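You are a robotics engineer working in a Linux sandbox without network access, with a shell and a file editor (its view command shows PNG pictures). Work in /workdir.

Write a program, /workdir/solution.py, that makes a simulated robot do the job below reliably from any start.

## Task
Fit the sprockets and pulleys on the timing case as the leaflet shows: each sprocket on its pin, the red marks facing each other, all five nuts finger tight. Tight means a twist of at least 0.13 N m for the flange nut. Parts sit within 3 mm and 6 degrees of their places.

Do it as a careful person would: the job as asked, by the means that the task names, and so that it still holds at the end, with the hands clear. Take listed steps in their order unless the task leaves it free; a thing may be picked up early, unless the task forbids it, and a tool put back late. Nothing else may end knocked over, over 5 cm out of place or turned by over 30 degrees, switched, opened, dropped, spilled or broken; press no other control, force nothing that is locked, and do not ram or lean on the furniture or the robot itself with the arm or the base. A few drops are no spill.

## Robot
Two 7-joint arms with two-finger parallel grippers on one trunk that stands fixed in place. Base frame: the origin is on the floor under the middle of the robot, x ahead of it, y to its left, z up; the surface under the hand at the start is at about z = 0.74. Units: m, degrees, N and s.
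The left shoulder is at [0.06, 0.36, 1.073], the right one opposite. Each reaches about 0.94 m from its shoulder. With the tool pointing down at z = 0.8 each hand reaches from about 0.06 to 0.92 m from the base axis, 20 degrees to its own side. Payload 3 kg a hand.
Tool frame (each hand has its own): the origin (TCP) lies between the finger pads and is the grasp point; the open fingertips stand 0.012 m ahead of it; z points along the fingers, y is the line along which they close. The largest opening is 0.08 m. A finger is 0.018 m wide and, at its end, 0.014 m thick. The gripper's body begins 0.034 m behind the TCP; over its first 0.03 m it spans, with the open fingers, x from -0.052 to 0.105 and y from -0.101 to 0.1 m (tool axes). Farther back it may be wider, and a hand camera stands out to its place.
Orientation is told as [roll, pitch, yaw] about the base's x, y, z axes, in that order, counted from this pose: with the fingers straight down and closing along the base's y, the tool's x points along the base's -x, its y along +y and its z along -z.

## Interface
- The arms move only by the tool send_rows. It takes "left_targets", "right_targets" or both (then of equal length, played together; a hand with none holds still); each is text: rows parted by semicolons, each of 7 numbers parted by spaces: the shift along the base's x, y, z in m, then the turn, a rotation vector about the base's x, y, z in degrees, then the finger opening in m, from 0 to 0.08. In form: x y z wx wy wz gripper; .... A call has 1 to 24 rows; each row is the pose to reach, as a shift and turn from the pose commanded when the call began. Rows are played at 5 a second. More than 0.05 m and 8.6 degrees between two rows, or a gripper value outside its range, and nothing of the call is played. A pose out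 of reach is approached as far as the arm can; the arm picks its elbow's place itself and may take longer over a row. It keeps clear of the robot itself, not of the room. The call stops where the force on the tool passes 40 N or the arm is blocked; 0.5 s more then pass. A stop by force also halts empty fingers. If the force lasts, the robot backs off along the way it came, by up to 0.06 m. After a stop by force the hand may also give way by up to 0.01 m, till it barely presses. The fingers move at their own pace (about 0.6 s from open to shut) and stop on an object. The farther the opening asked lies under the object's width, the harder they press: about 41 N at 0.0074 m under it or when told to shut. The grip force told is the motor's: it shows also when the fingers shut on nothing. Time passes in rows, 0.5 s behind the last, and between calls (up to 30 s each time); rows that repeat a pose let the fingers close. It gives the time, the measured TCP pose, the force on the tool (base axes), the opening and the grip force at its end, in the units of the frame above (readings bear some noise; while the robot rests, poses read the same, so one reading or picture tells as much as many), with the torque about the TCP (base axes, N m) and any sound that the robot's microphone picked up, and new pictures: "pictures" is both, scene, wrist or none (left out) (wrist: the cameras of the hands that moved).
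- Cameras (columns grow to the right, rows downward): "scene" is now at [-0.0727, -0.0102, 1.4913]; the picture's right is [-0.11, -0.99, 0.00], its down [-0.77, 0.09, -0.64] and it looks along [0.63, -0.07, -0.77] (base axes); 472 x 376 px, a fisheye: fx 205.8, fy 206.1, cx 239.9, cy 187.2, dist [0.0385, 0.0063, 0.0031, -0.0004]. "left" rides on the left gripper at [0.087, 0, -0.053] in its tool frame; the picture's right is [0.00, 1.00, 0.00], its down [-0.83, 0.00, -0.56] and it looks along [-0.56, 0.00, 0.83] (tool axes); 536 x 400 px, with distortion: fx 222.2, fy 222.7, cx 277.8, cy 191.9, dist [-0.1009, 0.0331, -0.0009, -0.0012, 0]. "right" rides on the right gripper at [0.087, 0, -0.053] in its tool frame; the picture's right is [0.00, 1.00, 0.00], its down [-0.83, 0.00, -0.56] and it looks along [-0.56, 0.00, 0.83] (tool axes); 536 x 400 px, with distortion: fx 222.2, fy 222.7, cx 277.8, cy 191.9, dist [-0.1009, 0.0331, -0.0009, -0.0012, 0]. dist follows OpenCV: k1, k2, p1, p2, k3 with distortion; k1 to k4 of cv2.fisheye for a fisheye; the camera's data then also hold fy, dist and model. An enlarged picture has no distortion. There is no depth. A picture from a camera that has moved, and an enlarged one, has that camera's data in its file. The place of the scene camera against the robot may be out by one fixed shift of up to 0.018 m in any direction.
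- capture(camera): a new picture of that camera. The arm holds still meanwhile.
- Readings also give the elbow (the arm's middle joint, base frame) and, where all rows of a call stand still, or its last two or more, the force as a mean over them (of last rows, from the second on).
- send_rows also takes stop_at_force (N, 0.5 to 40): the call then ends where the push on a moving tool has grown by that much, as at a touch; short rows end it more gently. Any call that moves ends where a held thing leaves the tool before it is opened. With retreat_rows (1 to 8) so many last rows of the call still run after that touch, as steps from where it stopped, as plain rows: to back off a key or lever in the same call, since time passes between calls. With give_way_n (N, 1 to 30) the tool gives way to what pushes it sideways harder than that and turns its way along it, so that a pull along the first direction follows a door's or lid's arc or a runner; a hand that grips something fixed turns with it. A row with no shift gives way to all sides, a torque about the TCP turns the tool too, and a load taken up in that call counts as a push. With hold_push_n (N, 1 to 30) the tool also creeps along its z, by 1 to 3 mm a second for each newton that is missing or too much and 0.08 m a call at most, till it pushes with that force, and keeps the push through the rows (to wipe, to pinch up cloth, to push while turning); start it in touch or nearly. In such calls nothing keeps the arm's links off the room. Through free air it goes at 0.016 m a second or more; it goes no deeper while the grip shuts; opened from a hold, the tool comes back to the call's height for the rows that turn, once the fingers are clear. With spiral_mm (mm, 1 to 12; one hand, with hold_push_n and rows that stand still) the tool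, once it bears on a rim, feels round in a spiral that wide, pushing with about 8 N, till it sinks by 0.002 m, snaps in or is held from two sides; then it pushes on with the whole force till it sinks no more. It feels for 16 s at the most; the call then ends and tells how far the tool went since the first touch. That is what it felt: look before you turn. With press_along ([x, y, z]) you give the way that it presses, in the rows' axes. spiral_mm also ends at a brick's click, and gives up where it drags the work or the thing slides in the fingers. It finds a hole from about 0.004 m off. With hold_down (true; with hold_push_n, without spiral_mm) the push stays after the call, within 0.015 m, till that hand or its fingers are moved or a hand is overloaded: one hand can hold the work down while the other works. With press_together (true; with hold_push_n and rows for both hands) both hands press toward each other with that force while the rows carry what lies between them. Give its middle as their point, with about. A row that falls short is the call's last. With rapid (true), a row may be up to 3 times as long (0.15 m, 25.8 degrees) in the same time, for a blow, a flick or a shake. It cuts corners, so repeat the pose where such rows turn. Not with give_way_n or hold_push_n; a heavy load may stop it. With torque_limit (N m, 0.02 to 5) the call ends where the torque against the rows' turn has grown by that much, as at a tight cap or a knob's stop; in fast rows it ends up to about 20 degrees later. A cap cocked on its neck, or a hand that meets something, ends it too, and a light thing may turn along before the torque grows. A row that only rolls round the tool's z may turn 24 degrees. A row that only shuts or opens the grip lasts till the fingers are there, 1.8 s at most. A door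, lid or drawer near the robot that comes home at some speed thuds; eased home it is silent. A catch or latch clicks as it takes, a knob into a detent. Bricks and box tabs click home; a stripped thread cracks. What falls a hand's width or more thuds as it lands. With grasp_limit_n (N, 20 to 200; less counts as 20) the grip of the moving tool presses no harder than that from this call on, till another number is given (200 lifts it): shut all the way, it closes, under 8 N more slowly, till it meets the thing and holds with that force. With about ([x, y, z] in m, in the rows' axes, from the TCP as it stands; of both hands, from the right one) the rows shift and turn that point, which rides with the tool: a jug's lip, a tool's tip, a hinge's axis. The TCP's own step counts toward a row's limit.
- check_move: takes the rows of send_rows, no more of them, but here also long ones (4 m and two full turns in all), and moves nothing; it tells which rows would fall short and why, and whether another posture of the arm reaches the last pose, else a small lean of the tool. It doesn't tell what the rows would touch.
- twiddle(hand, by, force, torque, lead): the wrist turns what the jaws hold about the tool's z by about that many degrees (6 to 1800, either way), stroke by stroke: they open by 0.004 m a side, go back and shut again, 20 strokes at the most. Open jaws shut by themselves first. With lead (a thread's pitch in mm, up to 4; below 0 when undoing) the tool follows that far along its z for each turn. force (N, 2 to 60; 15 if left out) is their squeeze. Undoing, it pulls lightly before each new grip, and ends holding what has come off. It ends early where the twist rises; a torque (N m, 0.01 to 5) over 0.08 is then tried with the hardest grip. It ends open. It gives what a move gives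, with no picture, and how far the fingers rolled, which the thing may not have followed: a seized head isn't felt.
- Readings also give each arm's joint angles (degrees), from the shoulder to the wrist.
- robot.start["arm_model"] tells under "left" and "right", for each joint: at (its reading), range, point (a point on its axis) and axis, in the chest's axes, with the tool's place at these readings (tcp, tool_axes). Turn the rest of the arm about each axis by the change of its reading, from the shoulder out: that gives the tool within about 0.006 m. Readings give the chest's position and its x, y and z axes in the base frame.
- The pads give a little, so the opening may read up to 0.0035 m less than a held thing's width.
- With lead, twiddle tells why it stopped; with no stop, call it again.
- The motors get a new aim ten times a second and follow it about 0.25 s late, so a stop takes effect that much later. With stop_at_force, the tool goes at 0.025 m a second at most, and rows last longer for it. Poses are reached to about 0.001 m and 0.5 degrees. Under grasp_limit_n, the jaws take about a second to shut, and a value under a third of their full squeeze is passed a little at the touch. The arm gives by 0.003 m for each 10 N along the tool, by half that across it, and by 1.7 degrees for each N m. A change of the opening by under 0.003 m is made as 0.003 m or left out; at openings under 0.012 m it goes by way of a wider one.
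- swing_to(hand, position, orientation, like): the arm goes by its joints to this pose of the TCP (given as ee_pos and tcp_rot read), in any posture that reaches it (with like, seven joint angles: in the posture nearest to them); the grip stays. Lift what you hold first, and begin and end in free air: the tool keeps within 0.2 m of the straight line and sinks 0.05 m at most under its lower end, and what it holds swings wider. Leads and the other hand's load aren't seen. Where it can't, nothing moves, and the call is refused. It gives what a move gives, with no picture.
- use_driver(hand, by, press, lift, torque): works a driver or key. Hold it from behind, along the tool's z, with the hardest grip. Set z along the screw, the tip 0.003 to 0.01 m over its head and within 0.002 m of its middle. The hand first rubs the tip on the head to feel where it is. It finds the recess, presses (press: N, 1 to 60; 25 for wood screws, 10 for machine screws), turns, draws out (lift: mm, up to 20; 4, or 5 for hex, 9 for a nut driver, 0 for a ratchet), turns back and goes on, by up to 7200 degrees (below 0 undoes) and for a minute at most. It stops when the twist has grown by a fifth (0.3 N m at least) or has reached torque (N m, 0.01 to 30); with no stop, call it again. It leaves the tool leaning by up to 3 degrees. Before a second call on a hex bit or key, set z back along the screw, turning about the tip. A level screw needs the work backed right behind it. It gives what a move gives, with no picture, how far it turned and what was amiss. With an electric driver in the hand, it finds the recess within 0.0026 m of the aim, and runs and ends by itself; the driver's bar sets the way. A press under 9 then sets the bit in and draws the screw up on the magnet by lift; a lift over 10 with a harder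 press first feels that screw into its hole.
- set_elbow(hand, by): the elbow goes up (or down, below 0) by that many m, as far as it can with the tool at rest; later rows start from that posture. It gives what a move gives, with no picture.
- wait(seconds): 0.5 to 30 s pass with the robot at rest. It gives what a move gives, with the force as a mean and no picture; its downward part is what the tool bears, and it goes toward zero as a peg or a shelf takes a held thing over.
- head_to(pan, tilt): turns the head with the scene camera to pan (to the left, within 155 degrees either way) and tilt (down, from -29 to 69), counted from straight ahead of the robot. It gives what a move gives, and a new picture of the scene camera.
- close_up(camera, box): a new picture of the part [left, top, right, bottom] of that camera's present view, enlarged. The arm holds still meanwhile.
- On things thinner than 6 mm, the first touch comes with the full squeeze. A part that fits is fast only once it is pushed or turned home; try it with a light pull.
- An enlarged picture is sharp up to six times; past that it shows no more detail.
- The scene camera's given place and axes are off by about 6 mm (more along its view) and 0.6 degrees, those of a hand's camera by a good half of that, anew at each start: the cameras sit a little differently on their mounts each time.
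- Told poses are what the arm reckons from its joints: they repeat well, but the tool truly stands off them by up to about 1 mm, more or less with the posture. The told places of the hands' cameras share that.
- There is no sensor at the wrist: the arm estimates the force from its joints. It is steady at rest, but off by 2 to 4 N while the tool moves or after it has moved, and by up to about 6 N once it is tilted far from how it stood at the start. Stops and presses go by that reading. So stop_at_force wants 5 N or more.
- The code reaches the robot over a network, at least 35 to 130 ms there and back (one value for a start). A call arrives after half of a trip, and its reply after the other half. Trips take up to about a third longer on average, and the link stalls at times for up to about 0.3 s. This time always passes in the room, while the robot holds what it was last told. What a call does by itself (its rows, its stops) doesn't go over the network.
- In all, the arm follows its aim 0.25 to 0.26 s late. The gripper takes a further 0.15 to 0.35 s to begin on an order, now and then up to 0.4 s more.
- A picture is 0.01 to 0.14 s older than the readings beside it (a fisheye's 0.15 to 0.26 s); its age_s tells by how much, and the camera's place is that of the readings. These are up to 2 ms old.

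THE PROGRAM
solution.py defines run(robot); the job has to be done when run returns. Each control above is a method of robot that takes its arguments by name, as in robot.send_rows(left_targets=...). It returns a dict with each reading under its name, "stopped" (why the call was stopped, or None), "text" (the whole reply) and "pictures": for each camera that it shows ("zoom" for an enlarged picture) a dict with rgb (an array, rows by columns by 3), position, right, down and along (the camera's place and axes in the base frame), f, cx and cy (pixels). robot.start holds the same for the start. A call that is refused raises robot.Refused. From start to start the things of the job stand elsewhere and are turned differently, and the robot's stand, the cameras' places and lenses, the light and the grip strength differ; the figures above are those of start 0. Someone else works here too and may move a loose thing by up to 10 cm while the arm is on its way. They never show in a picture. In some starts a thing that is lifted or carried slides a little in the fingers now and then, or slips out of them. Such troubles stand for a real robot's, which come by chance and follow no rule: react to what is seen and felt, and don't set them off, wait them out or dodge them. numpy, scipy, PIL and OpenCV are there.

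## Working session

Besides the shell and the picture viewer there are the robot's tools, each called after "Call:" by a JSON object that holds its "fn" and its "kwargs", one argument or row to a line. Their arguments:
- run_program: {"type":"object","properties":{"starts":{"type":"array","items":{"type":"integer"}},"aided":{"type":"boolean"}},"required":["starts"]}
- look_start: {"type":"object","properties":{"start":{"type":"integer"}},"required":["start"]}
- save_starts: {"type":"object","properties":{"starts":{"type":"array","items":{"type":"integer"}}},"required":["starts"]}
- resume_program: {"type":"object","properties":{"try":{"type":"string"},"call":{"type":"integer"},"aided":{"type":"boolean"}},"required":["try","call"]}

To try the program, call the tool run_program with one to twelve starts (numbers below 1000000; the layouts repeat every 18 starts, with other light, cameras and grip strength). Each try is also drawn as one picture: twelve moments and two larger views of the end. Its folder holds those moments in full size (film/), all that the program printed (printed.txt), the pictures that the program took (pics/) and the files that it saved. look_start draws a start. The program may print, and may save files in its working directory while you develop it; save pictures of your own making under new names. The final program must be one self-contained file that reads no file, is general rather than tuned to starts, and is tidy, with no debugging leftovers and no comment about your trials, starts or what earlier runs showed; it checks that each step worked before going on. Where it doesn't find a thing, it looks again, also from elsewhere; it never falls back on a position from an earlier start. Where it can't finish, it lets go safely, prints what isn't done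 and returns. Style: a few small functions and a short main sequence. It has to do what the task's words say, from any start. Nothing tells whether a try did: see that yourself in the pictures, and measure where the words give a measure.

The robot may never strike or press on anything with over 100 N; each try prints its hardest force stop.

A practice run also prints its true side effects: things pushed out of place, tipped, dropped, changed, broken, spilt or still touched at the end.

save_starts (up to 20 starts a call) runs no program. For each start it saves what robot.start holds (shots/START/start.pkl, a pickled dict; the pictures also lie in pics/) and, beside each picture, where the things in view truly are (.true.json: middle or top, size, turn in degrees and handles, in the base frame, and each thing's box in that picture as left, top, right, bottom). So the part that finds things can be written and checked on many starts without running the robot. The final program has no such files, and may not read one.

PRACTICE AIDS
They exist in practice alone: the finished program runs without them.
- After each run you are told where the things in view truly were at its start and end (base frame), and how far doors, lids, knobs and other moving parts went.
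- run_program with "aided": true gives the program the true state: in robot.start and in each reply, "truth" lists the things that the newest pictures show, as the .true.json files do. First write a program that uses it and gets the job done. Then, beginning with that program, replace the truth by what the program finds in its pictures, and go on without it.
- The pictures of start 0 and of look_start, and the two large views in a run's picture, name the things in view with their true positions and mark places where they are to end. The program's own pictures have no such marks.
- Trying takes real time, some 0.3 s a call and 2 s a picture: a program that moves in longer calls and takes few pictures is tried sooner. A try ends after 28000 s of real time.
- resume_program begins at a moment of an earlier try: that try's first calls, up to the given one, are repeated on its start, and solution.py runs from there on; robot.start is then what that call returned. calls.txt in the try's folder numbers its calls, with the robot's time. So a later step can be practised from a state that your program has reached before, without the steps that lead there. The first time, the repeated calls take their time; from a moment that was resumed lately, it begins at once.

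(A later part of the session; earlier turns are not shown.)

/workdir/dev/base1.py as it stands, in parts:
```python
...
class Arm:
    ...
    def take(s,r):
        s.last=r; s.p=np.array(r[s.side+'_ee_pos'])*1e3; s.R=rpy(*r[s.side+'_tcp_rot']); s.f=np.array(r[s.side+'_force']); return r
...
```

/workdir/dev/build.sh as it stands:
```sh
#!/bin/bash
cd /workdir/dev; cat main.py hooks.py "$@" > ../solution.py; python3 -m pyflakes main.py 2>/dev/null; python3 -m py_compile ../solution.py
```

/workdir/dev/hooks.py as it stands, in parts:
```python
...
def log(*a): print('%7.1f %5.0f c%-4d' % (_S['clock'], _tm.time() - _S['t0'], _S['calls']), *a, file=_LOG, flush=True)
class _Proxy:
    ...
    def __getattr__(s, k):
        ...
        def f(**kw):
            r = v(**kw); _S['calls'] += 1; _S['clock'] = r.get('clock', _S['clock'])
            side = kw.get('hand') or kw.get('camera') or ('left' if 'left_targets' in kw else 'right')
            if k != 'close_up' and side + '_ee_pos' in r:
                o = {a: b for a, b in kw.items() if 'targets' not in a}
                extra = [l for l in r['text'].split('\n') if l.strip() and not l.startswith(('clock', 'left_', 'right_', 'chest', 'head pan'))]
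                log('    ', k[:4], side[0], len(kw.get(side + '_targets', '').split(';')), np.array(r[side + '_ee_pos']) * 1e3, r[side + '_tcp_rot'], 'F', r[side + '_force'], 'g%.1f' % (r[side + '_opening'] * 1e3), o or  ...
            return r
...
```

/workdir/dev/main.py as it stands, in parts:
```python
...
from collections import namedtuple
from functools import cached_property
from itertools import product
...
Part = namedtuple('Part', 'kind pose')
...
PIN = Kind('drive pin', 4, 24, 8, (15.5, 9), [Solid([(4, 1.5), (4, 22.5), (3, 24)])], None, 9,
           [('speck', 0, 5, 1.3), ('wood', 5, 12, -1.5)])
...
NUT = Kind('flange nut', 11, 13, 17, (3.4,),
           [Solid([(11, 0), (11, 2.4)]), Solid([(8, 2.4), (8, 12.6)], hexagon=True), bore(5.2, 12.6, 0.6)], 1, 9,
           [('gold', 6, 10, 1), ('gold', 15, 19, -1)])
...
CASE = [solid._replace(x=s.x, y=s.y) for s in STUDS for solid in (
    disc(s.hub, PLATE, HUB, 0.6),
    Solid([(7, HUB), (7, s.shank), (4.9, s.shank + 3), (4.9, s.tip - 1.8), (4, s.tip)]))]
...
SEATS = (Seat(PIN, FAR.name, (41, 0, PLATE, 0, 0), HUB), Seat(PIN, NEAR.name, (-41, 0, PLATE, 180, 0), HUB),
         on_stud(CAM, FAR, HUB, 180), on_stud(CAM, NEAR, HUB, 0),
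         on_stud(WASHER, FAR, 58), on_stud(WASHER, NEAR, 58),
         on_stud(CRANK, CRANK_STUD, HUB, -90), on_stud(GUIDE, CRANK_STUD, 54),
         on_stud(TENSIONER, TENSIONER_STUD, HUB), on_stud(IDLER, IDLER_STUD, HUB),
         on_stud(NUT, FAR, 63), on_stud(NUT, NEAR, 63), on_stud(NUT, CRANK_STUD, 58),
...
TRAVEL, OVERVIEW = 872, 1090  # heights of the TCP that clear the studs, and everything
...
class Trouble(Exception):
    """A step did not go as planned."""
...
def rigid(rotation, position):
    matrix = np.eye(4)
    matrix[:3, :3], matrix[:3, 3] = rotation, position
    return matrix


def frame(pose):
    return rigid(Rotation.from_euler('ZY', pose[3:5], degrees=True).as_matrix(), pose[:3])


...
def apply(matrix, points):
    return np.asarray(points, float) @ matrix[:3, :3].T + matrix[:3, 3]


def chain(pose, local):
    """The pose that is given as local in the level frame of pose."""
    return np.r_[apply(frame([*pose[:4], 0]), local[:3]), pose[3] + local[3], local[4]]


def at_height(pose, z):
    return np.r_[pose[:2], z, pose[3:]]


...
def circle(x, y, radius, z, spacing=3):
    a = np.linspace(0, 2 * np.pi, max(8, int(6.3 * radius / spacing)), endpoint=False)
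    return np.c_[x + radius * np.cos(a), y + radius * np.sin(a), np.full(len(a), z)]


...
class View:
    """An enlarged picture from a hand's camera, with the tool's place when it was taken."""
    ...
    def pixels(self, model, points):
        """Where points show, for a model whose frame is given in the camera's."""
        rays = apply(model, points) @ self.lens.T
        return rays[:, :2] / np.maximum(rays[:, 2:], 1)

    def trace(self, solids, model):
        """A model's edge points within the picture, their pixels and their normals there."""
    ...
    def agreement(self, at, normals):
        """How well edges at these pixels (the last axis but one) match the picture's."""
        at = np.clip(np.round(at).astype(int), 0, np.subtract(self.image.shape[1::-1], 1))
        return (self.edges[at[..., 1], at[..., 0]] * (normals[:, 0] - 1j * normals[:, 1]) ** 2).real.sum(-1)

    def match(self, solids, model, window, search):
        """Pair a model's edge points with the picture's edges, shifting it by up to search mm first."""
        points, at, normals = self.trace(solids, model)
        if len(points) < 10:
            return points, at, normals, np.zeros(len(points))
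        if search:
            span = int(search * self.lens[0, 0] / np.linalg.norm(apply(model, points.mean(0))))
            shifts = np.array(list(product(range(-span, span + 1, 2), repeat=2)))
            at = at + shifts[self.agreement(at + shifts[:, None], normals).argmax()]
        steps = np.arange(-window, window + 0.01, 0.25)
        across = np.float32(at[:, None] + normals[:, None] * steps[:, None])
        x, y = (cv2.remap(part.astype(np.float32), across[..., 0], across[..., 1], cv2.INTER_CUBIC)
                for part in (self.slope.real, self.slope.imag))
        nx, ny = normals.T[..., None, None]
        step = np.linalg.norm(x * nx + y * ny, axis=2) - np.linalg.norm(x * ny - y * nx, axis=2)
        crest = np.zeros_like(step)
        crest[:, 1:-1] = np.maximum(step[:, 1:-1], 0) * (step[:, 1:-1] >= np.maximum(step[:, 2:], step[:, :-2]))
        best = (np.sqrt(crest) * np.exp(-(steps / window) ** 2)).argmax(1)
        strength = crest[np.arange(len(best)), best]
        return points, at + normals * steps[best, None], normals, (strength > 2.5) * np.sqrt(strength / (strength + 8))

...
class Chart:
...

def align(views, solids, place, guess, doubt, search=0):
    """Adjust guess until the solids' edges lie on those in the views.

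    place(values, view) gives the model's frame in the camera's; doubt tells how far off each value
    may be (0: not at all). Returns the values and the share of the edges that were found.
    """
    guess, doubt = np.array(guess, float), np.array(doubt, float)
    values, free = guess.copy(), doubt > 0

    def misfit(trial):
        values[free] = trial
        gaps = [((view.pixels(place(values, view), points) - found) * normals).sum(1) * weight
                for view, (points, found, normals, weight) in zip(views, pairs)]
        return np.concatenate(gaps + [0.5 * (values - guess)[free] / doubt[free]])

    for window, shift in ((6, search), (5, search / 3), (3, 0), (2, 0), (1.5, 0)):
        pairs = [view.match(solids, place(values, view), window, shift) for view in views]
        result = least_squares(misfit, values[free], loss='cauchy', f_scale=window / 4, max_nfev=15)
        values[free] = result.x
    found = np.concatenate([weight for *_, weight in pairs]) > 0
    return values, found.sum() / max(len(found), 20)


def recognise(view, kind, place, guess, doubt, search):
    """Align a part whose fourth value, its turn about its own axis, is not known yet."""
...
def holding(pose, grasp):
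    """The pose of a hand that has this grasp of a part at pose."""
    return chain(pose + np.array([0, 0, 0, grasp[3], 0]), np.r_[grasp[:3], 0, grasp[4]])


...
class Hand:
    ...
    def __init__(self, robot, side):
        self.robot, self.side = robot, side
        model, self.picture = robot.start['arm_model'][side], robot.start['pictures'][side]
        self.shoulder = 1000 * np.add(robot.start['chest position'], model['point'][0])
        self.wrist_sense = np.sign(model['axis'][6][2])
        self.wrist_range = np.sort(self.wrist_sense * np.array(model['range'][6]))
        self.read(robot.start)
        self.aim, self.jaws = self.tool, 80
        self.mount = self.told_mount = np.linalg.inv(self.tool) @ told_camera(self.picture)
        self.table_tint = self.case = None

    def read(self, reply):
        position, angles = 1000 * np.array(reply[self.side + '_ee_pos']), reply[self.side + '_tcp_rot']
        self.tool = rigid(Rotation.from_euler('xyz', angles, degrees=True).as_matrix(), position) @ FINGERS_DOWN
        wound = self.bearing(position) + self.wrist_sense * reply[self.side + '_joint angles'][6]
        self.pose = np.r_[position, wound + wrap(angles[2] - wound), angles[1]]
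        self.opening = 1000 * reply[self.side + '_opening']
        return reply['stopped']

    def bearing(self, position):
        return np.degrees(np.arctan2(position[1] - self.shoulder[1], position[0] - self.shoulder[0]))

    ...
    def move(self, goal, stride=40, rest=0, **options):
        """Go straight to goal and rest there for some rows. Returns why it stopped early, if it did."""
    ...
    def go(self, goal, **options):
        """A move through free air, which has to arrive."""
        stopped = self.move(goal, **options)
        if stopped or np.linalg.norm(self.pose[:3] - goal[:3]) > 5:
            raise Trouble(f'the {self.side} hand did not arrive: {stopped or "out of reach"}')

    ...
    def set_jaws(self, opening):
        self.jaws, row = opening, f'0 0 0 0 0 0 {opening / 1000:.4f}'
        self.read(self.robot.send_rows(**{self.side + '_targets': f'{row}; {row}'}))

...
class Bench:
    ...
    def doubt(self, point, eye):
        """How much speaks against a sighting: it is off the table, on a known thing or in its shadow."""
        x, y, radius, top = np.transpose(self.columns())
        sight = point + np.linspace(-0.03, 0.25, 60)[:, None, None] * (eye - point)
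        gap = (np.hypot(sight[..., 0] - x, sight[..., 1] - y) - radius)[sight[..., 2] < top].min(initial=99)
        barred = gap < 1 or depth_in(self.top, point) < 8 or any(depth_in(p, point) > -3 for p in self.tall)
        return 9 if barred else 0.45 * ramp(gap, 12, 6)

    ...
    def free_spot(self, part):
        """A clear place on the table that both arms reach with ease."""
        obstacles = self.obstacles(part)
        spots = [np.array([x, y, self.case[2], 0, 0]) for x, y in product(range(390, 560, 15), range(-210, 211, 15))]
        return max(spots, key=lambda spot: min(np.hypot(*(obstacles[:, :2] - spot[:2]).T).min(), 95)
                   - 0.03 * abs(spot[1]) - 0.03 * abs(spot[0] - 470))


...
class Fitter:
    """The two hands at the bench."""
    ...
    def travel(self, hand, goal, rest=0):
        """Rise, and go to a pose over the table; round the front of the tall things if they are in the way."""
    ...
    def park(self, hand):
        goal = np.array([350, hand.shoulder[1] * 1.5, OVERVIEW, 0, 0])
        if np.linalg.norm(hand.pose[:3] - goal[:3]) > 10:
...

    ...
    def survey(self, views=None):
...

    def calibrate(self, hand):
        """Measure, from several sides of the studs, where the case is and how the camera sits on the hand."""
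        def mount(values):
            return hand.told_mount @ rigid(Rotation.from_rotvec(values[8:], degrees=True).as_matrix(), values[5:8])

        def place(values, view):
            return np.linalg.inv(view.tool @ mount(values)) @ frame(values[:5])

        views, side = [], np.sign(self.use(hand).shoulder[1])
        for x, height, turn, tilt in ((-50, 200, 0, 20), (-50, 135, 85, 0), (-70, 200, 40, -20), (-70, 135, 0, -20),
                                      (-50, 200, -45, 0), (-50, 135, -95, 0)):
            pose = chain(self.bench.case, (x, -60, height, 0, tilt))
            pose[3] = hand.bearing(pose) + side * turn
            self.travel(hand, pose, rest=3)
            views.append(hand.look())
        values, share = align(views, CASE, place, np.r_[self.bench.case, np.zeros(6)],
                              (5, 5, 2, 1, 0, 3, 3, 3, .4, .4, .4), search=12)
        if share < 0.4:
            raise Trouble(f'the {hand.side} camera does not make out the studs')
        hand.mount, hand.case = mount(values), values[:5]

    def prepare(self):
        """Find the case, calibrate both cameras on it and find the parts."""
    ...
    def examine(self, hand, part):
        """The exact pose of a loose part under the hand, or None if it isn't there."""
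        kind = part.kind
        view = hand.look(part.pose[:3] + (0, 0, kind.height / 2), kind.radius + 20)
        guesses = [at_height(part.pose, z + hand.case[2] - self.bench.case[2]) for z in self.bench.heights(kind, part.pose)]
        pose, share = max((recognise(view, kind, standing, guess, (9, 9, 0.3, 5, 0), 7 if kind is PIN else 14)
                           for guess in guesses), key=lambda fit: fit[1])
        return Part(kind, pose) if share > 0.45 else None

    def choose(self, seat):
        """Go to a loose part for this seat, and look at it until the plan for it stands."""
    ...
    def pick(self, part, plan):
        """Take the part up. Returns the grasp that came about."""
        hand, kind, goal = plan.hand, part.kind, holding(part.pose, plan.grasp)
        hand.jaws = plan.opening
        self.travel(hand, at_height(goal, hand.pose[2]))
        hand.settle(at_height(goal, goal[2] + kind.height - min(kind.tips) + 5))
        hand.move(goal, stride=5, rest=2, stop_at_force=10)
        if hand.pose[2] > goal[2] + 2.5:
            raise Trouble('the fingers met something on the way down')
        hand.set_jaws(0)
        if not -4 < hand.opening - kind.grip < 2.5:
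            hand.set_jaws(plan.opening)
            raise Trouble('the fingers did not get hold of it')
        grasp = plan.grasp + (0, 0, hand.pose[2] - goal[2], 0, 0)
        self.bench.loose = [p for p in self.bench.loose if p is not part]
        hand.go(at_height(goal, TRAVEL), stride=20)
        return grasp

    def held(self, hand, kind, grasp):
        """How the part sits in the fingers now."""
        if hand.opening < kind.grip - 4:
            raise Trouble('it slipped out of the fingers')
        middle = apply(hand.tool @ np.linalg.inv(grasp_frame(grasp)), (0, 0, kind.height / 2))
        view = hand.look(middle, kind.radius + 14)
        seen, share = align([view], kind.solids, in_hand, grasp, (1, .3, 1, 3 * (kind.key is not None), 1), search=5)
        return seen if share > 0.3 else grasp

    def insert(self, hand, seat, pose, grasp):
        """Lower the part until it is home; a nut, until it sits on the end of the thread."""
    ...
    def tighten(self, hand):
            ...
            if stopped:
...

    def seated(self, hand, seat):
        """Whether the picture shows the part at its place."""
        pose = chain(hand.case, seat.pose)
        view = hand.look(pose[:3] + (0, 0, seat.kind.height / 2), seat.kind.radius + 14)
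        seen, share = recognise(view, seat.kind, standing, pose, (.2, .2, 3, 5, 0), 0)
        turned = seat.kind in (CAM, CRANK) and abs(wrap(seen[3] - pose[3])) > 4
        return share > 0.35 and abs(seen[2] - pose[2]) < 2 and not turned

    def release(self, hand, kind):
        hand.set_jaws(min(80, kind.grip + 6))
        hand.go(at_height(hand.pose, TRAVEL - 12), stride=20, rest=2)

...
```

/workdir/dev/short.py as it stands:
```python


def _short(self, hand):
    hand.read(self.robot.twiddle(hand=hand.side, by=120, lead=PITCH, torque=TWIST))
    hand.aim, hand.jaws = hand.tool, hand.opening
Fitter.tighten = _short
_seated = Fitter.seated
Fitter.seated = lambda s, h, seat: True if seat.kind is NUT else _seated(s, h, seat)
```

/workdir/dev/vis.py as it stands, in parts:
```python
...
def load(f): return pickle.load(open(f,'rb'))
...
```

```bash
cd /workdir; cut -c1-260 runs/013_start0/log.txt; ls runs/013_start0
```

```text
    1.2     1 c1         send l 1 [ 479.4   74.  1090. ] [0.0, 0.0, 0.0] F [0.5, -1.5, -0.7] g79.9   
    2.2     2 c2         send r 2 [ 466.1 -400.  1090.2] [0.0, 0.0, 0.0] F [-2.6, 0.8, 0.6] g79.9   
    3.8     3 c3         send r 5 [ 349.1 -539.6 1089.9] [0.2, -0.1, 0.1] F [-0.1, 0.4, 0.8] g79.9   
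    5.1     4 c4         send l 4 [ 419.3  144.7 1089.6] [-0.1, -0.1, 0.0] F [0.8, 1.1, -0.5] g79.9   
    7.5     7 c6         send l 8 [ 690.2  145.2 1090.2] [0.0, -0.1, 0.0] F [-1.1, -0.5, -0.8] g79.9   
   10.0     9 c8         send l 9 [ 689.6  445.2 1090. ] [0.0, 0.0, 0.0] F [2.5, -1.5, -0.2] g79.9   
   12.4    12 c10        send l 8 [ 419.7  445.1 1089.9] [0.0, -0.1, 0.0] F [0.1, -1.1, -2.0] g79.9   
   13.7    14 c12        send l 3 [ 349.7  540.  1089.8] [-0.2, -0.2, 0.0] F [0.6, -1.6, -0.7] g79.9   
   16.6    16 c13        send r 12 [ 419.5 -144.6 1090. ] [-0.1, 0.1, 0.0] F [-0.2, 0.9, 1.6] g79.9   
   18.8    18 c15        send r 8 [ 689.8 -145.3 1089.2] [-0.1, 0.2, 0.0] F [-1.9, -0.1, 0.7] g79.9   
   21.2    21 c17        send r 9 [ 689.4 -445.4 1090. ] [0.0, 0.1, 0.0] F [-0.2, 0.9, 0.1] g79.9   
   23.4    23 c19        send r 8 [ 419.4 -444.6 1089.7] [0.0, 0.0, 0.0] F [-1.6, 1.4, 1.7] g79.9   
   31.2    33 c21        send r 16 [660.8 -47.4 940.2] [0.1, 19.9, 27.4] F [-2.2, 0.6, 1.1] g79.9   
   34.8    36 c23        send r 15 [660.6 -47.8 875.2] [0.1, -0.1, -57.6] F [0.7, -0.3, 1.1] g79.9   
   37.4    39 c25        send r 10 [640.4 -47.  940.1] [0.1, -20.1, -12.0] F [-2.3, -0.4, 1.6] g79.9   
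   39.8    41 c27        send r 9 [640.3 -47.3 875.4] [-0.3, -20.1, 28.3] F [-0.5, -0.9, 1.6] g79.9   
   42.4    44 c29        send r 10 [659.9 -47.6 940.1] [0.1, 0.1, 72.6] F [-1.2, 0.5, 1.2] g79.9   
   45.0    47 c31        send r 10 [660.2 -47.4 874.8] [0.1, -0.1, 122.5] F [0.1, 0.2, 0.4] g79.9   
   45.0    48 c32     align v008 place 12 [710.09  12.1  739.66   0.1    0.    -5.45  -1.7   -1.67  -0.13   0.54   0.01] d [-0.41 -0.4  -0.34  0.1   0.  ] share 0.80
   50.0    52 c33        send r 17 [ 349.5 -539.6 1089.6] [0.3, -0.4, 0.1] F [0.5, 2.0, 0.9] g79.9   
   55.2    56 c34        send l 21 [660.2 -47.5 939.8] [-0.2, 19.9, -34.3] F [0.5, -1.9, -0.1] g79.9   
   58.8    59 c36        send l 15 [659.9 -47.7 875.4] [-0.1, 0.0, 50.8] F [-0.2, -2.2, 0.2] g79.9   
   61.4    62 c38        send l 10 [640.1 -47.8 940.3] [0.0, -19.9, 4.9] F [1.9, -1.2, -1.2] g79.9   
   63.8    64 c40        send l 9 [640.3 -47.8 875.5] [0.1, -20.1, -35.1] F [1.0, -1.6, 0.0] g79.9   
   66.4    67 c42        send l 10 [660.3 -47.5 940.1] [-0.1, 0.0, -79.1] F [1.6, -1.2, -2.5] g79.9   
   69.0    70 c44        send l 10 [660.4 -47.5 874.5] [-0.1, -0.2, -129.2] F [2.0, -0.9, 0.6] g79.9   
   69.0    71 c45     align v014 place 12 [710.29  13.39 741.19   0.08   0.     1.34  -1.86  -0.5    0.07   0.2   -0.3 ] d [-0.21  0.89  1.19  0.08  0.  ] share 0.80
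   69.0    82 c45   FIND_PARTS cam s(531,130) cam s(847,304) idler(565,-294) tensi(811,-185) belt (934,-397) sproc(723,283) sproc(719,339) crank(699,-604) flang(839,-380) flang(637,-345) flang(745,-349) flang(762,-527) flang(645,-430) drive(778,136) drive(669,
   84.8    91 c46        send l 17 [777.9 135.2 859.7] [-0.1, 0.0, -30.0] F [0.7, 0.4, -0.5] g17.3   
   84.8    92 c47     align v020 standing 1 [778.81 141.21 746.02  -1.04   0.  ] d [ 0.53  5.58  4.83 -1.04  0.  ] share 0.79
   84.8    92 c47   CHOOSE drive pin->far cam [778.81 141.21 746.02  -1.04   0.  ] left grasp [  0.    0.   27.5 -10.    0. ] open 17 put [751.19  12.81 756.43  10.09   0.  ] direct True
   85.7    93 c48        send l 1 [777.7 135.4 871. ] [-0.2, 0.1, -30.0] F [1.8, 0.4, -2.3] g17.3   
   86.9    94 c49        send l 3 [778.9 141.2 859.9] [-0.2, 0.0, -10.8] F [3.1, -1.3, 0.1] g17.3   
   88.4    95 c50        send l 5 [778.7 141.7 793.3] [-0.2, 0.0, -10.9] F [2.0, -1.3, -0.7] g17.3   
   89.8    96 c51        send l 4 [778.7 141.6 793.4] [-0.2, 0.0, -10.9] F [1.8, -1.3, -0.7] g17.3   
   91.5    97 c52        send l 6 [778.5 140.5 773.9] [-0.2, 0.0, -11.0] F [0.9, 1.3, -0.1] g17.3 {'stop_at_force': 10}  ["left joints allow a turn about the tool's z of: [240.0, -120.0]"]
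   92.8    99 c53        send l 2 [778.5 140.5 774. ] [-0.2, 0.0, -11.0] F [0.9, 1.4, 0.2] g6.5   
   94.5   100 c54        send l 5 [778.6 141.4 872.2] [-0.2, 0.1, -10.9] F [1.5, -0.3, -1.2] g6.5   
   96.3   102 c55        send l 6 [751.   13.2 872.6] [0.0, -0.2, -0.1] F [-1.8, 0.3, -0.9] g6.5   
   96.3   103 c56     align v021 in_hand 1 [ -8.01  -0.74  27.   -10.     2.31] d [-8.01 -0.74 -0.98  0.    2.31] share 0.56
   98.0   105 c57        send l 5 [743.3  12.2 801.5] [0.0, -0.2, -0.1] F [0.8, -0.5, 2.7] g6.5   
   99.3   106 c58        send l 5 [746.5  11.7 801.1] [-0.2, -0.9, 0.0] F [0.5, -1.1, 0.5] g6.5 {'stop_at_force': 14} STOP stopped in row 4 (left hand): the force on the tool changed by as much as was asked; the commanded pose now lies on the row's line, as fa
  113.7   123 c59        send l 2 [740.8   3.5 795. ] [0.0, -0.8, 0.0] F [1.3, -2.0, -1.3] g6.5 {'hold_push_n': 8, 'spiral_mm': 4}  ["left joints allow a turn about the tool's z of: [250.0, -90.0]", 'the left tool went since the first touch: [-0.0062, -0.0082,
  115.1   125 c60        send l 4 [740.5   2.6 787.9] [0.0, -0.2, 0.0] F [-2.5, -2.5, 8.9] g6.5 {'stop_at_force': 14}  ["left joints allow a turn about the tool's z of: [250.0, -90.0]"]
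  116.3   127 c61        send l 3 [740.8   2.8 787.9] [-0.3, 0.2, 4.9] F [-0.8, -3.9, 7.2] g6.5 {'hold_push_n': 6}  ["left joints allow a turn about the tool's z of: [260.0, -90.0]"]
  117.6   129 c62        send l 4 [740.7   3.3 787.9] [0.2, 0.0, -4.5] F [-1.6, -1.8, 5.4] g6.5 {'hold_push_n': 6}  ["left joints allow a turn about the tool's z of: [250.0, -100.0]"]
  119.0   130 c63        send l 4 [741.    3.4 787.8] [0.0, -0.1, 9.7] F [-1.0, -1.9, 6.0] g6.5 {'hold_push_n': 6}  ["left joints allow a turn about the tool's z of: [260.0, -80.0]"]
  120.5   132 c64        send l 5 [740.9   3.8 787.5] [0.1, 0.1, -9.7] F [-0.6, -2.2, 6.2] g6.5 {'hold_push_n': 6}  ["left joints allow a turn about the tool's z of: [240.0, -100.0]"]
  121.7   134 c65        send l 3 [741.7   3.3 786.8] [-0.3, -0.3, 0.1] F [-1.2, -0.2, 11.3] g6.5 {'stop_at_force': 14}  ["left joints allow a turn about the tool's z of: [250.0, -90.0]"]
  122.8   136 c66        send l 3 [741.3   4.2 786.7] [0.2, 0.1, 5.0] F [2.9, -2.6, 6.2] g6.5 {'hold_push_n': 6}  ["left joints allow a turn about the tool's z of: [260.0, -90.0]"]
  124.2   137 c67        send l 4 [740.7   3.8 786.5] [0.0, 0.1, -4.8] F [2.9, -1.2, 7.2] g6.5 {'hold_push_n': 6}  ["left joints allow a turn about the tool's z of: [250.0, -100.0]"]
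  125.5   139 c68        send l 4 [741.    4.4 786.5] [0.0, 0.0, 10.1] F [2.0, 0.4, 5.1] g6.5 {'hold_push_n': 6}  ["left joints allow a turn about the tool's z of: [260.0, -80.0]"]
  127.3   141 c69        send l 5 [741.1   2.6 786. ] [-0.2, 0.0, -9.9] F [3.5, 1.6, 6.2] g6.5 {'hold_push_n': 6}  ["left joints allow a turn about the tool's z of: [240.0, -100.0]"]
  128.4   143 c70        send l 3 [741.8   3.8 785.3] [0.2, 0.0, -0.1] F [2.5, -2.2, 10.3] g6.5 {'stop_at_force': 14}  ["left joints allow a turn about the tool's z of: [250.0, -90.0]"]
  130.2   145 c71        send l 2 [741.8   3.9 785.4] [0.2, 0.0, -0.1] F [1.5, -1.8, 0.0] g13.6   
  132.0   146 c72        send l 6 [740.1   4.6 855.6] [0.2, 0.0, -0.1] F [1.4, -0.6, -1.0] g13.6   
  132.0   147 c73     align v022 standing 1 [751.27  13.45 756.85   0.08   0.  ] d [-0.01  0.01 -0.34  0.    0.  ] share 0.18
  132.0   147 c73   TROUBLE in carry it is not at its place
  133.0   147 c74        send l 1 [740.4   4.6 872. ] [0.2, 0.0, -0.1] F [1.9, -1.5, -1.0] g13.6   
  137.9   151 c75        send l 18 [ 350.9  539.7 1089.8] [0.2, 0.0, -0.1] F [2.3, -1.5, -1.2] g13.6   
  137.9   151 c75   END
calls.txt
film
film.png
log.txt
o020.jpg
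o021.jpg
o022.jpg
pics
printed.txt
solution.py
v000.pkl
v001.pkl
v002.pkl
v003.pkl
v004.pkl
v005.pkl
v006.pkl
v007.pkl
v008.pkl
v009.pkl
v010.pkl
v011.pkl
v012.pkl
v013.pkl
v014.pkl
v015.pkl
v016.pkl
v017.pkl
v018.pkl
v019.pkl
v020.pkl
v021.pkl
v022.pkl
```

```bash
cd /workdir; cat dev/vis.py | head -60; cat > dev/ov.py <<'EOF'
import sys,cv2,numpy as np
# usage: ov.py rundir cols scale n n n ...
d=sys.argv[1]; cols=int(sys.argv[2]); sc=float(sys.argv[3]); ims=[]
for n in sys.argv[4:]:
    im=cv2.imread('%s/o%03d.jpg'%(d,int(n))); im=cv2.resize(im,(int(1072*sc),int(800*sc)),interpolation=cv2.INTER_AREA)
    cv2.putText(im,n,(5,25),0,0.8,(0,255,255),2); ims.append(im)
while len(ims)%cols: ims.append(ims[0]*0)
cv2.imwrite('/workdir/pics/t.png',np.vstack([np.hstack(ims[i:i+cols]) for i in range(0,len(ims),cols)]))
EOF
python3 dev/ov.py runs/013_start0 2 0.8 20 21 22
```

```text
import numpy as np,cv2,pickle,json
from PIL import Image
def project(p,P):
    d=np.asarray(P,float)-p['position']; z=d@p['along']; z=np.where(z<1e-3,1e-3,z)
    x=d@p['right']/z; y=d@p['down']/z
    k=p.get('dist')
    if k is not None and p.get('model')=='fisheye':
        r=np.hypot(x,y)+1e-9; t=np.arctan(r); s=t*(1+k[0]*t**2+k[1]*t**4+k[2]*t**6+k[3]*t**8)/r; x,y=x*s,y*s
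    elif k is not None:
        r2=x*x+y*y; s=1+k[0]*r2+k[1]*r2*r2
        x,y=x*s+2*k[2]*x*y+k[3]*(r2+2*x*x), y*s+k[2]*(r2+2*y*y)+2*k[3]*x*y
    return np.stack([x*p['f']+p['cx'],y*p.get('fy',p['f'])+p['cy']],-1)
def ortho(p,c,half,res,z,grid=None):
    hx,hy=(half,half) if np.isscalar(half) else half
    xs=c[0]+np.arange(hx,-hx,-res); ys=c[1]+np.arange(hy,-hy,-res)
    Y,X=np.meshgrid(ys,xs); uv=project(p,np.stack([X,Y,np.full_like(X,z)],-1)).astype('f4')
    im=cv2.remap(np.asarray(p['rgb'],np.uint8),uv[...,0],uv[...,1],cv2.INTER_CUBIC)
    if grid:
        for x in np.arange(np.ceil(xs[-1]/grid)*grid,xs[0],grid):
            r=int((xs[0]-x)/res); cv2.line(im,(0,r),(10,r),(255,255,0),1); cv2.putText(im,'%.3f'%x,(12,r+4),0,0.4,(255,255,0),1)
        for y in np.arange(np.ceil(ys[-1]/grid)*grid,ys[0],grid):
            r=int((ys[0]-y)/res); cv2.line(im,(r,0),(r,10),(255,255,0),1); cv2.putText(im,'%.3f'%y,(r-15,22),0,0.4,(255,255,0),1)
    return im
def load(f): return pickle.load(open(f,'rb'))
def save(im,f): Image.fromarray(np.asarray(im,np.uint8)).save('/workdir/pics/'+f+'.png')
def tile(ims,n):
    h=max(i.shape[0] for i in ims); w=max(i.shape[1] for i in ims)
    out=np.zeros((h*((len(ims)+n-1)//n),w*n,3),np.uint8)
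    for k,i in enumerate(ims): out[k//n*h:k//n*h+i.shape[0],k%n*w:k%n*w+i.shape[1]]=i
    return out
```

View /workdir/pics/t.png

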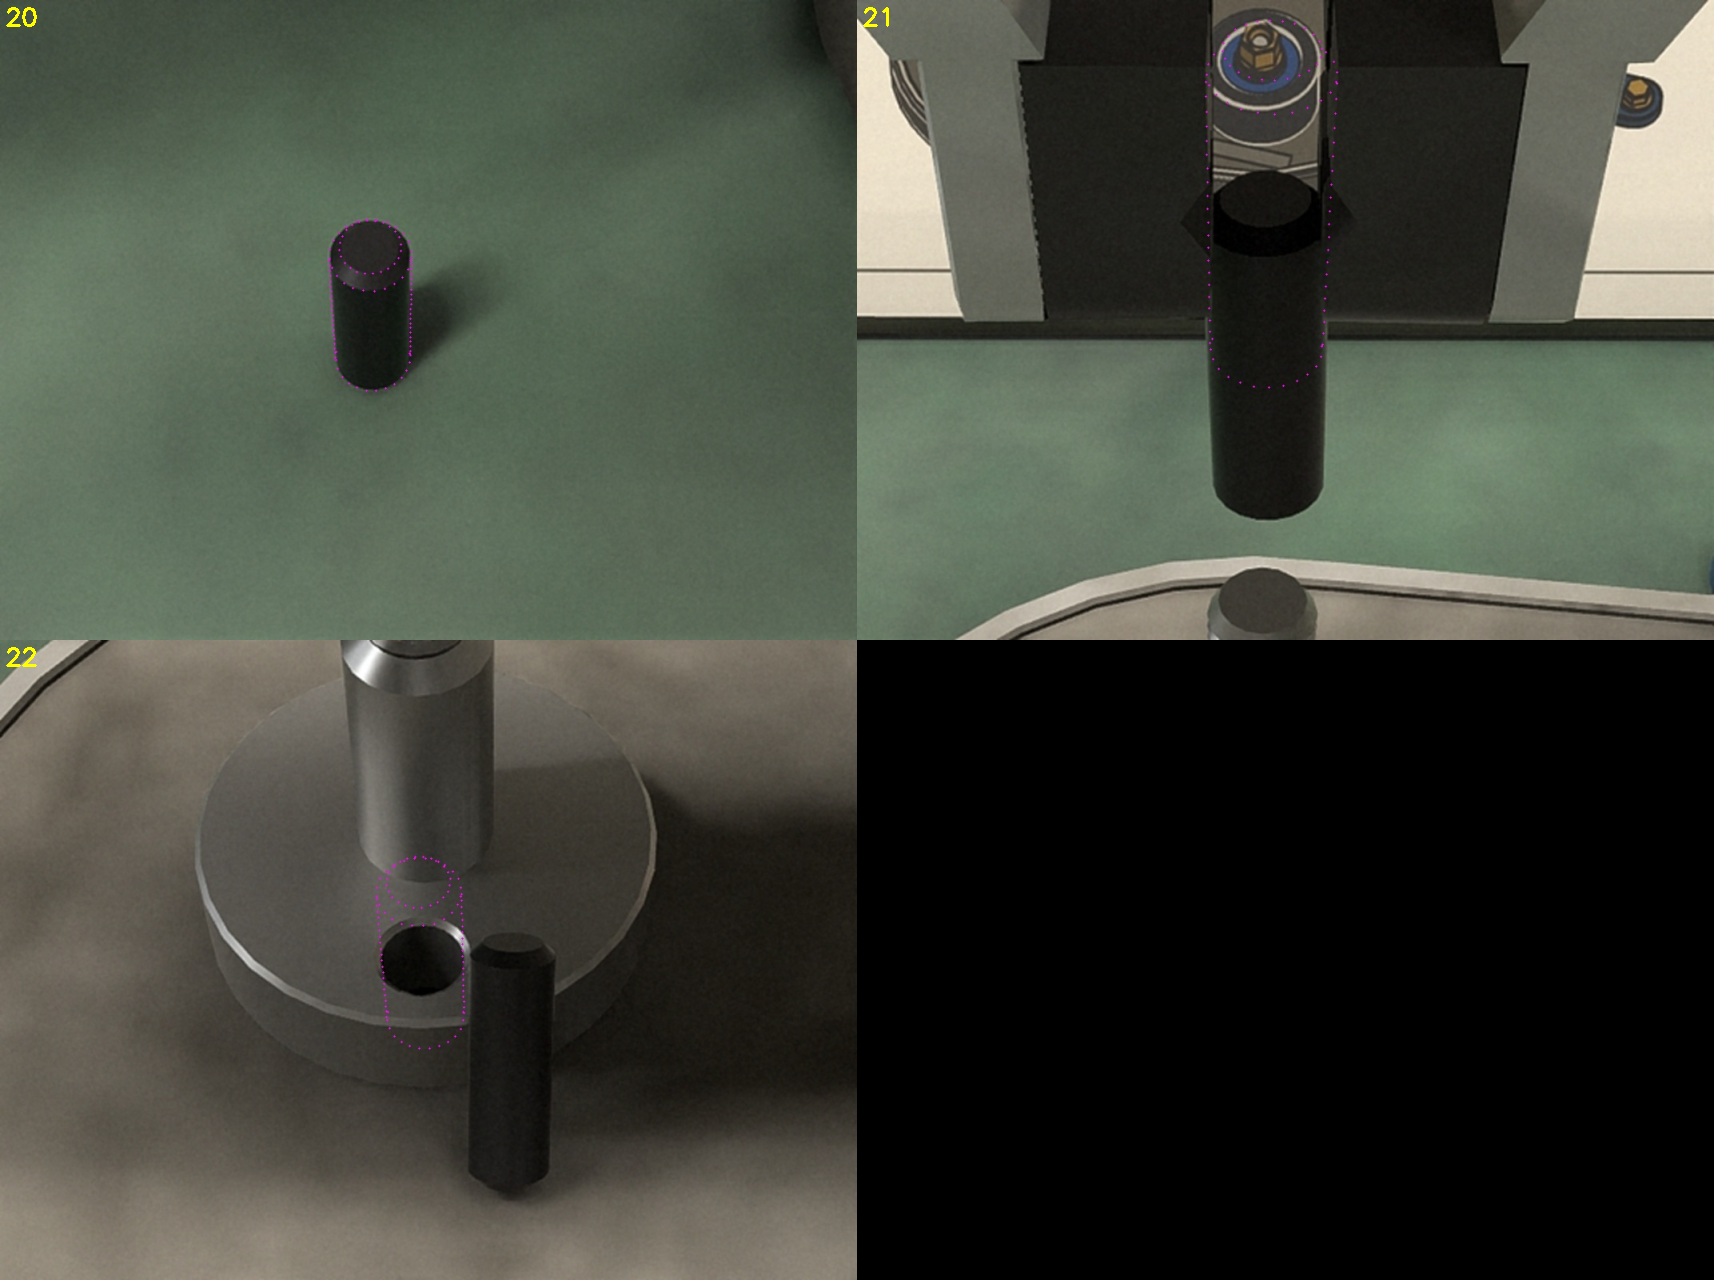

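```bash
cd /workdir; python3 - <<'EOF'
import json
t=json.load(open('shots/0/pics/000_scene.true.json')) if __import__('os').path.exists('shots/0/pics/000_scene.true.json') else None
print(json.dumps(t)[:700] if t else __import__('os').listdir('shots/0'))
EOF
cat dev/truth.py; cat dev/off1.py
```

```text
{"time_s": 0.0, "things": [{"name": "drive pin", "centre": [0.781, 0.14, 0.752], "size": [0.008, 0.008, 0.024], "yaw": 49.0, "tilt": 0, "foot_top_z": [0.74, 0.764]}, {"name": "cam sprocket", "centre": [0.53, 0.13, 0.755], "size": [0.104, 0.104, 0.03], "yaw": -122.0, "tilt": 0, "foot_top_z": [0.74, 0.77], "box": [184, 179, 206, 198]}, {"name": "sprocket washer", "centre": [0.718, 0.338, 0.756], "size": [0.036, 0.036, 0.005], "yaw": -86.0, "tilt": 0, "foot_top_z": [0.754, 0.759]}, {"name": "drive pin", "centre": [0.671, 0.192, 0.752], "size": [0.008, 0.008, 0.024], "yaw": -4.0, "tilt": 0, "foot_top_z": [0.74, 0.764]}, {"name": "cam sprocket", "centre": [0.846, 0.302, 0.755], "size": [0.104, 0.
import json,numpy as np,glob
def things(s):
    out={}
    for k in (s%18,s%18+18):
        for f in glob.glob('/workdir/shots/%d/pics/000_*.true.json'%k):
            for t in json.load(open(f))['things']:
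                c=np.array(t['centre'])*1e3
                if not any(n==t['name'] and np.linalg.norm(c-np.array(q['centre'])*1e3)<6 for (n,_),q in out.items()): out[(t['name'],len(out))]=t
    return list(out.values())
if __name__=='__main__':
    for s in range(18):
        T=things(s); print(s,len(T),' '.join('%s(%d,%d)'%(t['name'].split()[0][:3]+t['name'].split()[-1][:1],t['centre'][0]*1e3,t['centre'][1]*1e3) for t in T))
import sys,time,pickle; from main import *
from truth import things
np.set_printoptions(precision=1,suppress=True,linewidth=220)
class R: pass
def setup(s):
    r=R(); r.start=pickle.load(open('../shots/%d/start.pkl'%s,'rb')); F=Fitter(r); V=[]
    for k in range(8):
        p=pickle.load(open('../runs/011_start%d/s%d.pkl'%(s,k),'rb')); h=F.hands[k//4]; h.pose=np.r_[p['tcp']*1e3,0,0]; V.append(View(h,p))
    for h,own in zip(F.hands,(V[:4],V[4:])):
        maps=[v.from_above(TABLE) for v in own]
        h.table_tint=np.median(np.vstack([tint(image)[seen & (abs(MAP_Y) < 500)] for image, seen in maps]), 0)
    return F,V
if __name__=='__main__':
  for s in map(int,sys.argv[1:]):
    t0=time.time(); F,V=setup(s); F.bench.case=find_case(V); t1=time.time(); F.survey(V); t2=time.time(); T=things(s)
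    err=[min(np.hypot(*(np.array(t['centre'][:2])*1e3-p.pose[:2])) for t in T if t['name']==p.kind.name) for p in F.bench.loose]
    print(s,F.bench.case,len(err),np.array(err),'tall',[(p.min(0),p.max(0)) for p in F.bench.tall],'t %.1f %.1f'%(t1-t0,t2-t1))
    out=[]
    for seat in SEATS:
        goal=chain(F.bench.case,seat.pose); parts=sorted((p for p in F.bench.loose if p.kind is seat.kind),key=lambda p:np.hypot(*(p.pose-goal)[:2]))
        if not parts: out.append('none'); continue
        pl=make_plan(F.bench,F.hands,parts[0],seat)
        out.append(seat.kind.name[:5]+':'+('FAIL' if pl is None else '%s%s%d/%d'%(pl.hand.side[0],'' if pl.seat else '*t%d,'%pl.grasp[4],holding(parts[0].pose,pl.grasp)[3],holding(pl.put,pl.grasp)[3])))
        F.bench.loose=[p for p in F.bench.loose if p is not parts[0]]; F.bench.fitted.append(seat)
    print('   ',' '.join(out),'t %.1f'%(time.time()-t2))
```

```bash
cd /workdir; python3 - <<'EOF'
s=open('dev/main.py').read()
old=s[s.index("    def misfit(trial):"):s.index("    found = np.concatenate([weight for")]
new='''    def misfit(trial):
        values[free] = trial
        gaps = np.concatenate([((view.pixels(place(values, view), points) - found) * normals).sum(1) * weight
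                               for view, (points, found, normals, weight) in zip(views, pairs)])
        bounded = window / 3 * np.arctan(3 * gaps / window)
        return np.r_[bounded * np.sqrt(60 * len(views) / (len(gaps) + 1)), (values - guess)[free] / doubt[free]]

    for window, shift in ((6, 1), (5, 0.3), (3, 0), (2, 0), (1.5, 0)):
        pairs = [view.match(solids, place(values, view), window, shift * np.array(search)) for view in views]
        values[free] = least_squares(misfit, values[free], max_nfev=15).x
'''
s=s.replace(old,new)
old=s[s.index("        if search:\n"):s.index("        steps = np.arange(-window")]
new='''        if search.any():
            spans = np.int32(search * self.lens[0, 0] / np.linalg.norm(apply(model, points.mean(0))) / 2)
            shifts = 2 * np.array(list(product(*(range(-span, span + 1) for span in spans))))
            telling = normals ** 2 @ (search > 0) > 0.25
            at = at + shifts[self.agreement(at[telling] + shifts[:, None], normals[telling]).argmax()]
'''
s=s.replace(old,new)
s=s.replace('''shifting it by up to search mm first."""''','''after a search that many mm across and up."""''')
s=s.replace("def align(views, solids, place, guess, doubt, search=0):","def align(views, solids, place, guess, doubt, search=(0, 0)):")
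s=s.replace("search=12)","search=(12, 12))")
s=s.replace("(9, 9, 0.3, 5, 0), 7 if kind is PIN else 14)","(9, 9, 0, 5, 0), [7 if kind is PIN else 14] * 2)")
s=s.replace("(1, .3, 1, 3 * (kind.key is not None), 1), search=5)","(1, .3, .5, 3 * (kind.key is not None), 1), search=(0, 3))")
s=s.replace("(.2, .2, 3, 5, 0), 0)","(.2, .2, 3, 5, 0), (0, 0))")
open('dev/main.py','w').write(s)
h=open('dev/hooks.py').read()
h=h.replace("search=0):","search=(0, 0)):")
h=h.replace('''            return r
        return f''','''            _truth(r)
            return r
        return f
_T = {}
def _truth(r):
    t = r.get('truth')
    if not t: return
    for q in (t['things'] if isinstance(t, dict) else t):
        if 'centre' not in q: continue
        key = (q['name'], tuple(q['centre']), q.get('tilt'))
        if key not in _T:
            if _S['n'] > 8: log('      truth', q['name'], np.array(q['centre']) * 1e3, q.get('yaw'), 'tilt', q.get('tilt'))
            _T[key] = 1''')
open('dev/hooks.py','w').write(h)
EOF
cat > dev/re.py <<'EOF'
# helpers to re-run alignments offline
import sys,pickle; from main import *
np.set_printoptions(precision=2,suppress=True,linewidth=220)
class H: pass
def view(d,n):
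    p=pickle.load(open('%s/v%03d.pkl'%(d,n),'rb')); h=H(); h.side=p['side']; h.pose=p['pose']; h.told_mount=p['told']; h.mount=p['mount']; h.case=p['case']; h.opening=p['opening']; h.table_tint=None
    return View(h,p['picture'])
def overlay(w,solids,model,f=2):
    im=cv2.resize(w.image.astype('u1'),None,fx=f,fy=f,interpolation=cv2.INTER_CUBIC)
    for u in w.trace(solids,model)[1]: cv2.circle(im,(int(u[0]*f+f/2),int(u[1]*f+f/2)),1,(255,0,255),-1)
    return im[::-1,::-1].copy()
EOF
mv dev/re.py dev/redo.py; cd dev; python3 - <<'EOF'
from redo import *
d='../runs/013_start0'
print(recognise(view(d,20),PIN,standing,[778.3,135.6,741.2,0,0],(9,9,0,5,0),[7,7]))
print(align([view(d,21)],PIN.solids,in_hand,[0,0,28,-10,0],(1,.3,.5,0,1),(0,3)))
for rng in (range(8,14),range(14,20)):
    V=[view(d,n) for n in rng]; hand=V[0].hand
    def mount(values): return hand.told_mount @ rigid(Rotation.from_rotvec(values[8:], degrees=True).as_matrix(), values[5:8])
    def place(values, view): return np.linalg.inv(view.tool @ mount(values)) @ frame(values[:5])
    print(align(V,CASE,place,np.r_[710.5,12.5,740,0,0,np.zeros(6)],(5, 5, 2, 1, 0, 3, 3, 3, .4, .4, .4),(12,12)))
EOF
```

```text
(array([781.37, 139.87, 741.2 ,  -0.  ,   0.  ]), np.float64(0.8173076923076923))
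(array([  1.96,  -0.41,  28.82, -10.  ,   0.12]), np.float64(0.41836734693877553))
(array([710.23,  12.  , 739.7 ,  -0.02,   0.  ,  -4.9 ,  -1.61,  -1.63,  -0.11,   0.38,   0.07]), np.float64(0.8012587412587413))
(array([710.37,  13.31, 741.11,  -0.01,   0.  ,   1.5 ,  -1.87,  -0.44,   0.08,   0.14,  -0.23]), np.float64(0.8038277511961722))
```

```bash
cd /workdir; python3 - <<'EOF'
s=open('dev/main.py').read()
s=s.replace("        self.table_tint = self.case = None\n","        self.table_tint = self.case = self.load = None\n")
s=s.replace('''        self.bench.loose = [p for p in self.bench.loose if p is not part]
        hand.go(at_height(goal, TRAVEL), stride=20)
''','''        hand.load, self.bench.loose = (kind, grasp), [p for p in self.bench.loose if p is not part]
        hand.go(at_height(goal, TRAVEL), stride=20)
''')
old=s[s.index("    def release(self, hand, kind):"):]
new='''    def release(self, hand):
        hand.load = None
        hand.set_jaws(min(80, hand.opening + 7))
        hand.go(at_height(hand.pose, max(hand.pose[2], TRAVEL - 12)), stride=20, rest=2)

    def set_down(self, hand, pose):
        """Put what the hand holds on the table."""
        kind, grasp = hand.load
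        goal = holding(pose, grasp)
        self.travel(hand, at_height(goal, TRAVEL))
        hand.go(at_height(goal, goal[2] + 15), stride=25)
        hand.move(at_height(goal, goal[2] - 2), stride=3, stop_at_force=6)
        self.release(hand)
        self.bench.loose.append(Part(kind, pose))

    def carry(self, seat):
        """Move one part for this seat: onto it, or to where it is easier to take. True if it is on."""
        part, plan = self.choose(seat)
        hand, kind, pose = plan.hand, seat.kind, plan.put
        grasp = self.pick(part, plan)
        if plan.seat is None:
            self.set_down(hand, pose)
            return False
        pose = np.r_[chain(hand.case, seat.pose)[:3], pose[3:]]
        self.travel(hand, at_height(holding(pose, grasp), TRAVEL), rest=2)
        grasp = self.held(hand, kind, grasp)
        grasp[4] = plan.grasp[4]
        self.insert(hand, seat, pose, grasp)
        if kind is NUT:
            self.tighten(hand)
        self.release(hand)
        if not self.seated(hand, seat):
            raise Trouble('it is not at its place')
        return True

    def let_go(self):
        """Empty both hands, putting what they still hold on a free spot."""
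        for hand in self.hands:
            with suppress(Trouble, self.robot.Refused):
                if hand.load and hand.opening > 3:
                    spot = self.bench.free_spot(None)
                    spot[3] = hand.bearing(spot) - hand.load[1][3]
                    self.set_down(hand, spot)
            with suppress(Trouble, self.robot.Refused):
                self.release(hand)

    def fit(self, seat):
        for _ in range(6):
            try:
                if self.carry(seat):
                    self.bench.fitted.append(seat)
                    return
            except (Trouble, self.robot.Refused) as trouble:
                print(f'{seat.kind.name} for the {seat.where} stud: {trouble}')
                self.let_go()
                self.survey()
        raise Trouble('too many attempts')


def run(robot):
    fitter = Fitter(robot)
    try:
        fitter.prepare()
        for seat in SEATS:
            fitter.fit(seat)
    except Trouble as trouble:
        print('Stopped:', trouble)
    for hand in fitter.hands:
        fitter.park(hand)
'''
s=s.replace(old,new).replace("from functools import","from contextlib import suppress\nfrom functools import")
open('dev/main.py','w').write(s)
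h=open('dev/hooks.py').read()
h=h.replace('''not l.startswith(('clock', 'left_', 'right_', 'chest', 'head pan'))]''','''not l.startswith(('clock', 'left_', 'right_', 'chest', 'head pan', 'left joints', 'right joints', 'truth'))]''')
h=h.replace("extra if (k != 'send_rows' or o or len(extra) > 1) else '')","extra or '')").replace("('STOP ' + r['stopped'])","('STOP ' + r['stopped'].replace('the force on the tool changed by as much as was asked', 'touch').split('; the commanded')[0])")
open('dev/hooks.py','w').write(h)
EOF
cat >> dev/short.py <<'EOF'
_fit = Fitter.fit
_S['troubles'] = 0
_lg = Fitter.let_go
def _let_go(s):
    _S['troubles'] += 1
    if _S['troubles'] > 3: raise RuntimeError('enough')
    _lg(s)
Fitter.let_go = _let_go
EOF
dev/build.sh short.py
```

```text
(no output)
```

Call:
{"fn": "run_program", "kwargs": {
  "starts": [0],
  "aided": true
}}

```text
start 0: the program ran to its end; ended at 263 s after 148 calls; force stops 0; side effects: none; picture: runs/014_start0/film.png
truly, at the start (base frame, m): drive pin middle [0.781, 0.14, 0.752], turned 49.0 degrees; cam sprocket middle [0.53, 0.13, 0.755], turned -122.0 degrees; sprocket washer middle [0.718, 0.338, 0.756], turned -86.0 degrees; drive pin middle [0.671, 0.192, 0.752], turned -4.0 degrees; cam sprocket middle [0.846, 0.302, 0.755], turned 172.0 degrees; sprocket washer middle [0.722, 0.283, 0.756], turned -86.0 degrees; crank sprocket middle [0.7, -0.605, 0.753], turned -149.0 degrees; belt guide middle [0.936, -0.398, 0.756], turned -80.0 degrees; idler pulley middle [0.565, -0.293, 0.753], turned 177.0 degrees; tensioner pulley middle [0.812, -0.184, 0.753], turned -157.0 degrees; flange nut middle [0.746, -0.351, 0.746], turned 149.0 degrees; flange nut middle [0.649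, -0.434, 0.746], turned -80.0 degrees; flange nut middle [0.765, -0.528, 0.746], turned -156.0 degrees; flange nut middle [0.843, -0.382, 0.746], turned 30.0 degrees; flange nut middle [0.637, -0.347, 0.746], turned -135.0 degrees; pin rack middle [0.65, 0.295, 0.748], turned -90.0 degrees
truly, at the end (base frame, m): drive pin middle [0.751, 0.013, 0.768], turned 57.0 degrees; cam sprocket middle [0.53, 0.13, 0.755], turned -122.0 degrees; sprocket washer middle [0.718, 0.338, 0.756], turned -86.0 degrees; drive pin middle [0.726, 0.026, 0.76], turned 69.0 degrees; cam sprocket middle [0.846, 0.302, 0.755], turned 172.0 degrees; sprocket washer middle [0.722, 0.283, 0.756], turned -86.0 degrees; crank sprocket middle [0.7, -0.605, 0.753], turned -149.0 degrees; belt guide middle [0.936, -0.398, 0.756], turned -80.0 degrees; idler pulley middle [0.565, -0.293, 0.753], turned 177.0 degrees; tensioner pulley middle [0.812, -0.184, 0.753], turned -157.0 degrees; flange nut middle [0.746, -0.351, 0.746], turned 149.0 degrees; flange nut middle [0.649, -0.434, 0.746], turned -80.0 degrees; flange nut middle [0.765, -0.528, 0.746], turned -156.0 degrees; flange nut middle [0.843, -0.382, 0.746], turned 30.0 degrees; flange nut middle [0.637, -0.347, 0.746], turned -135.0 degrees; timing leaflet middle [0.989, -0.09, 0.873], turned -90.0 degrees
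drive pin for the far cam stud: the left hand did not arrive: out of reach
drive pin for the far cam stud: the left hand did not arrive: out of reach
drive pin for the far cam stud: it is not where it was seen
drive pin for the far cam stud: it is not where it was seen
uring handling of the above exception, another exception occurred:

Traceback (most recent call last):
  File "solution.py", line 1050, in run
    try: (globals().get('experiment') or _run)(_Proxy(robot))
         ~~~~~~~~~~~~~~~~~~~~~~~~~~~~~~~~~~~~~^^^^^^^^^^^^^^^
  File "solution.py", line 987, in run
    fitter.fit(seat)
    ~~~~~~~~~~^^^^^^
  File "solution.py", line 977, in fit
    self.let_go()
    ~~~~~~~~~~~^^
  File "solution.py", line 1066, in _let_go
    if _S['troubles'] > 3: raise RuntimeError('enough')
                           ^^^^^^^^^^^^^^^^^^^^^^^^^^^^
RuntimeError: enough
```

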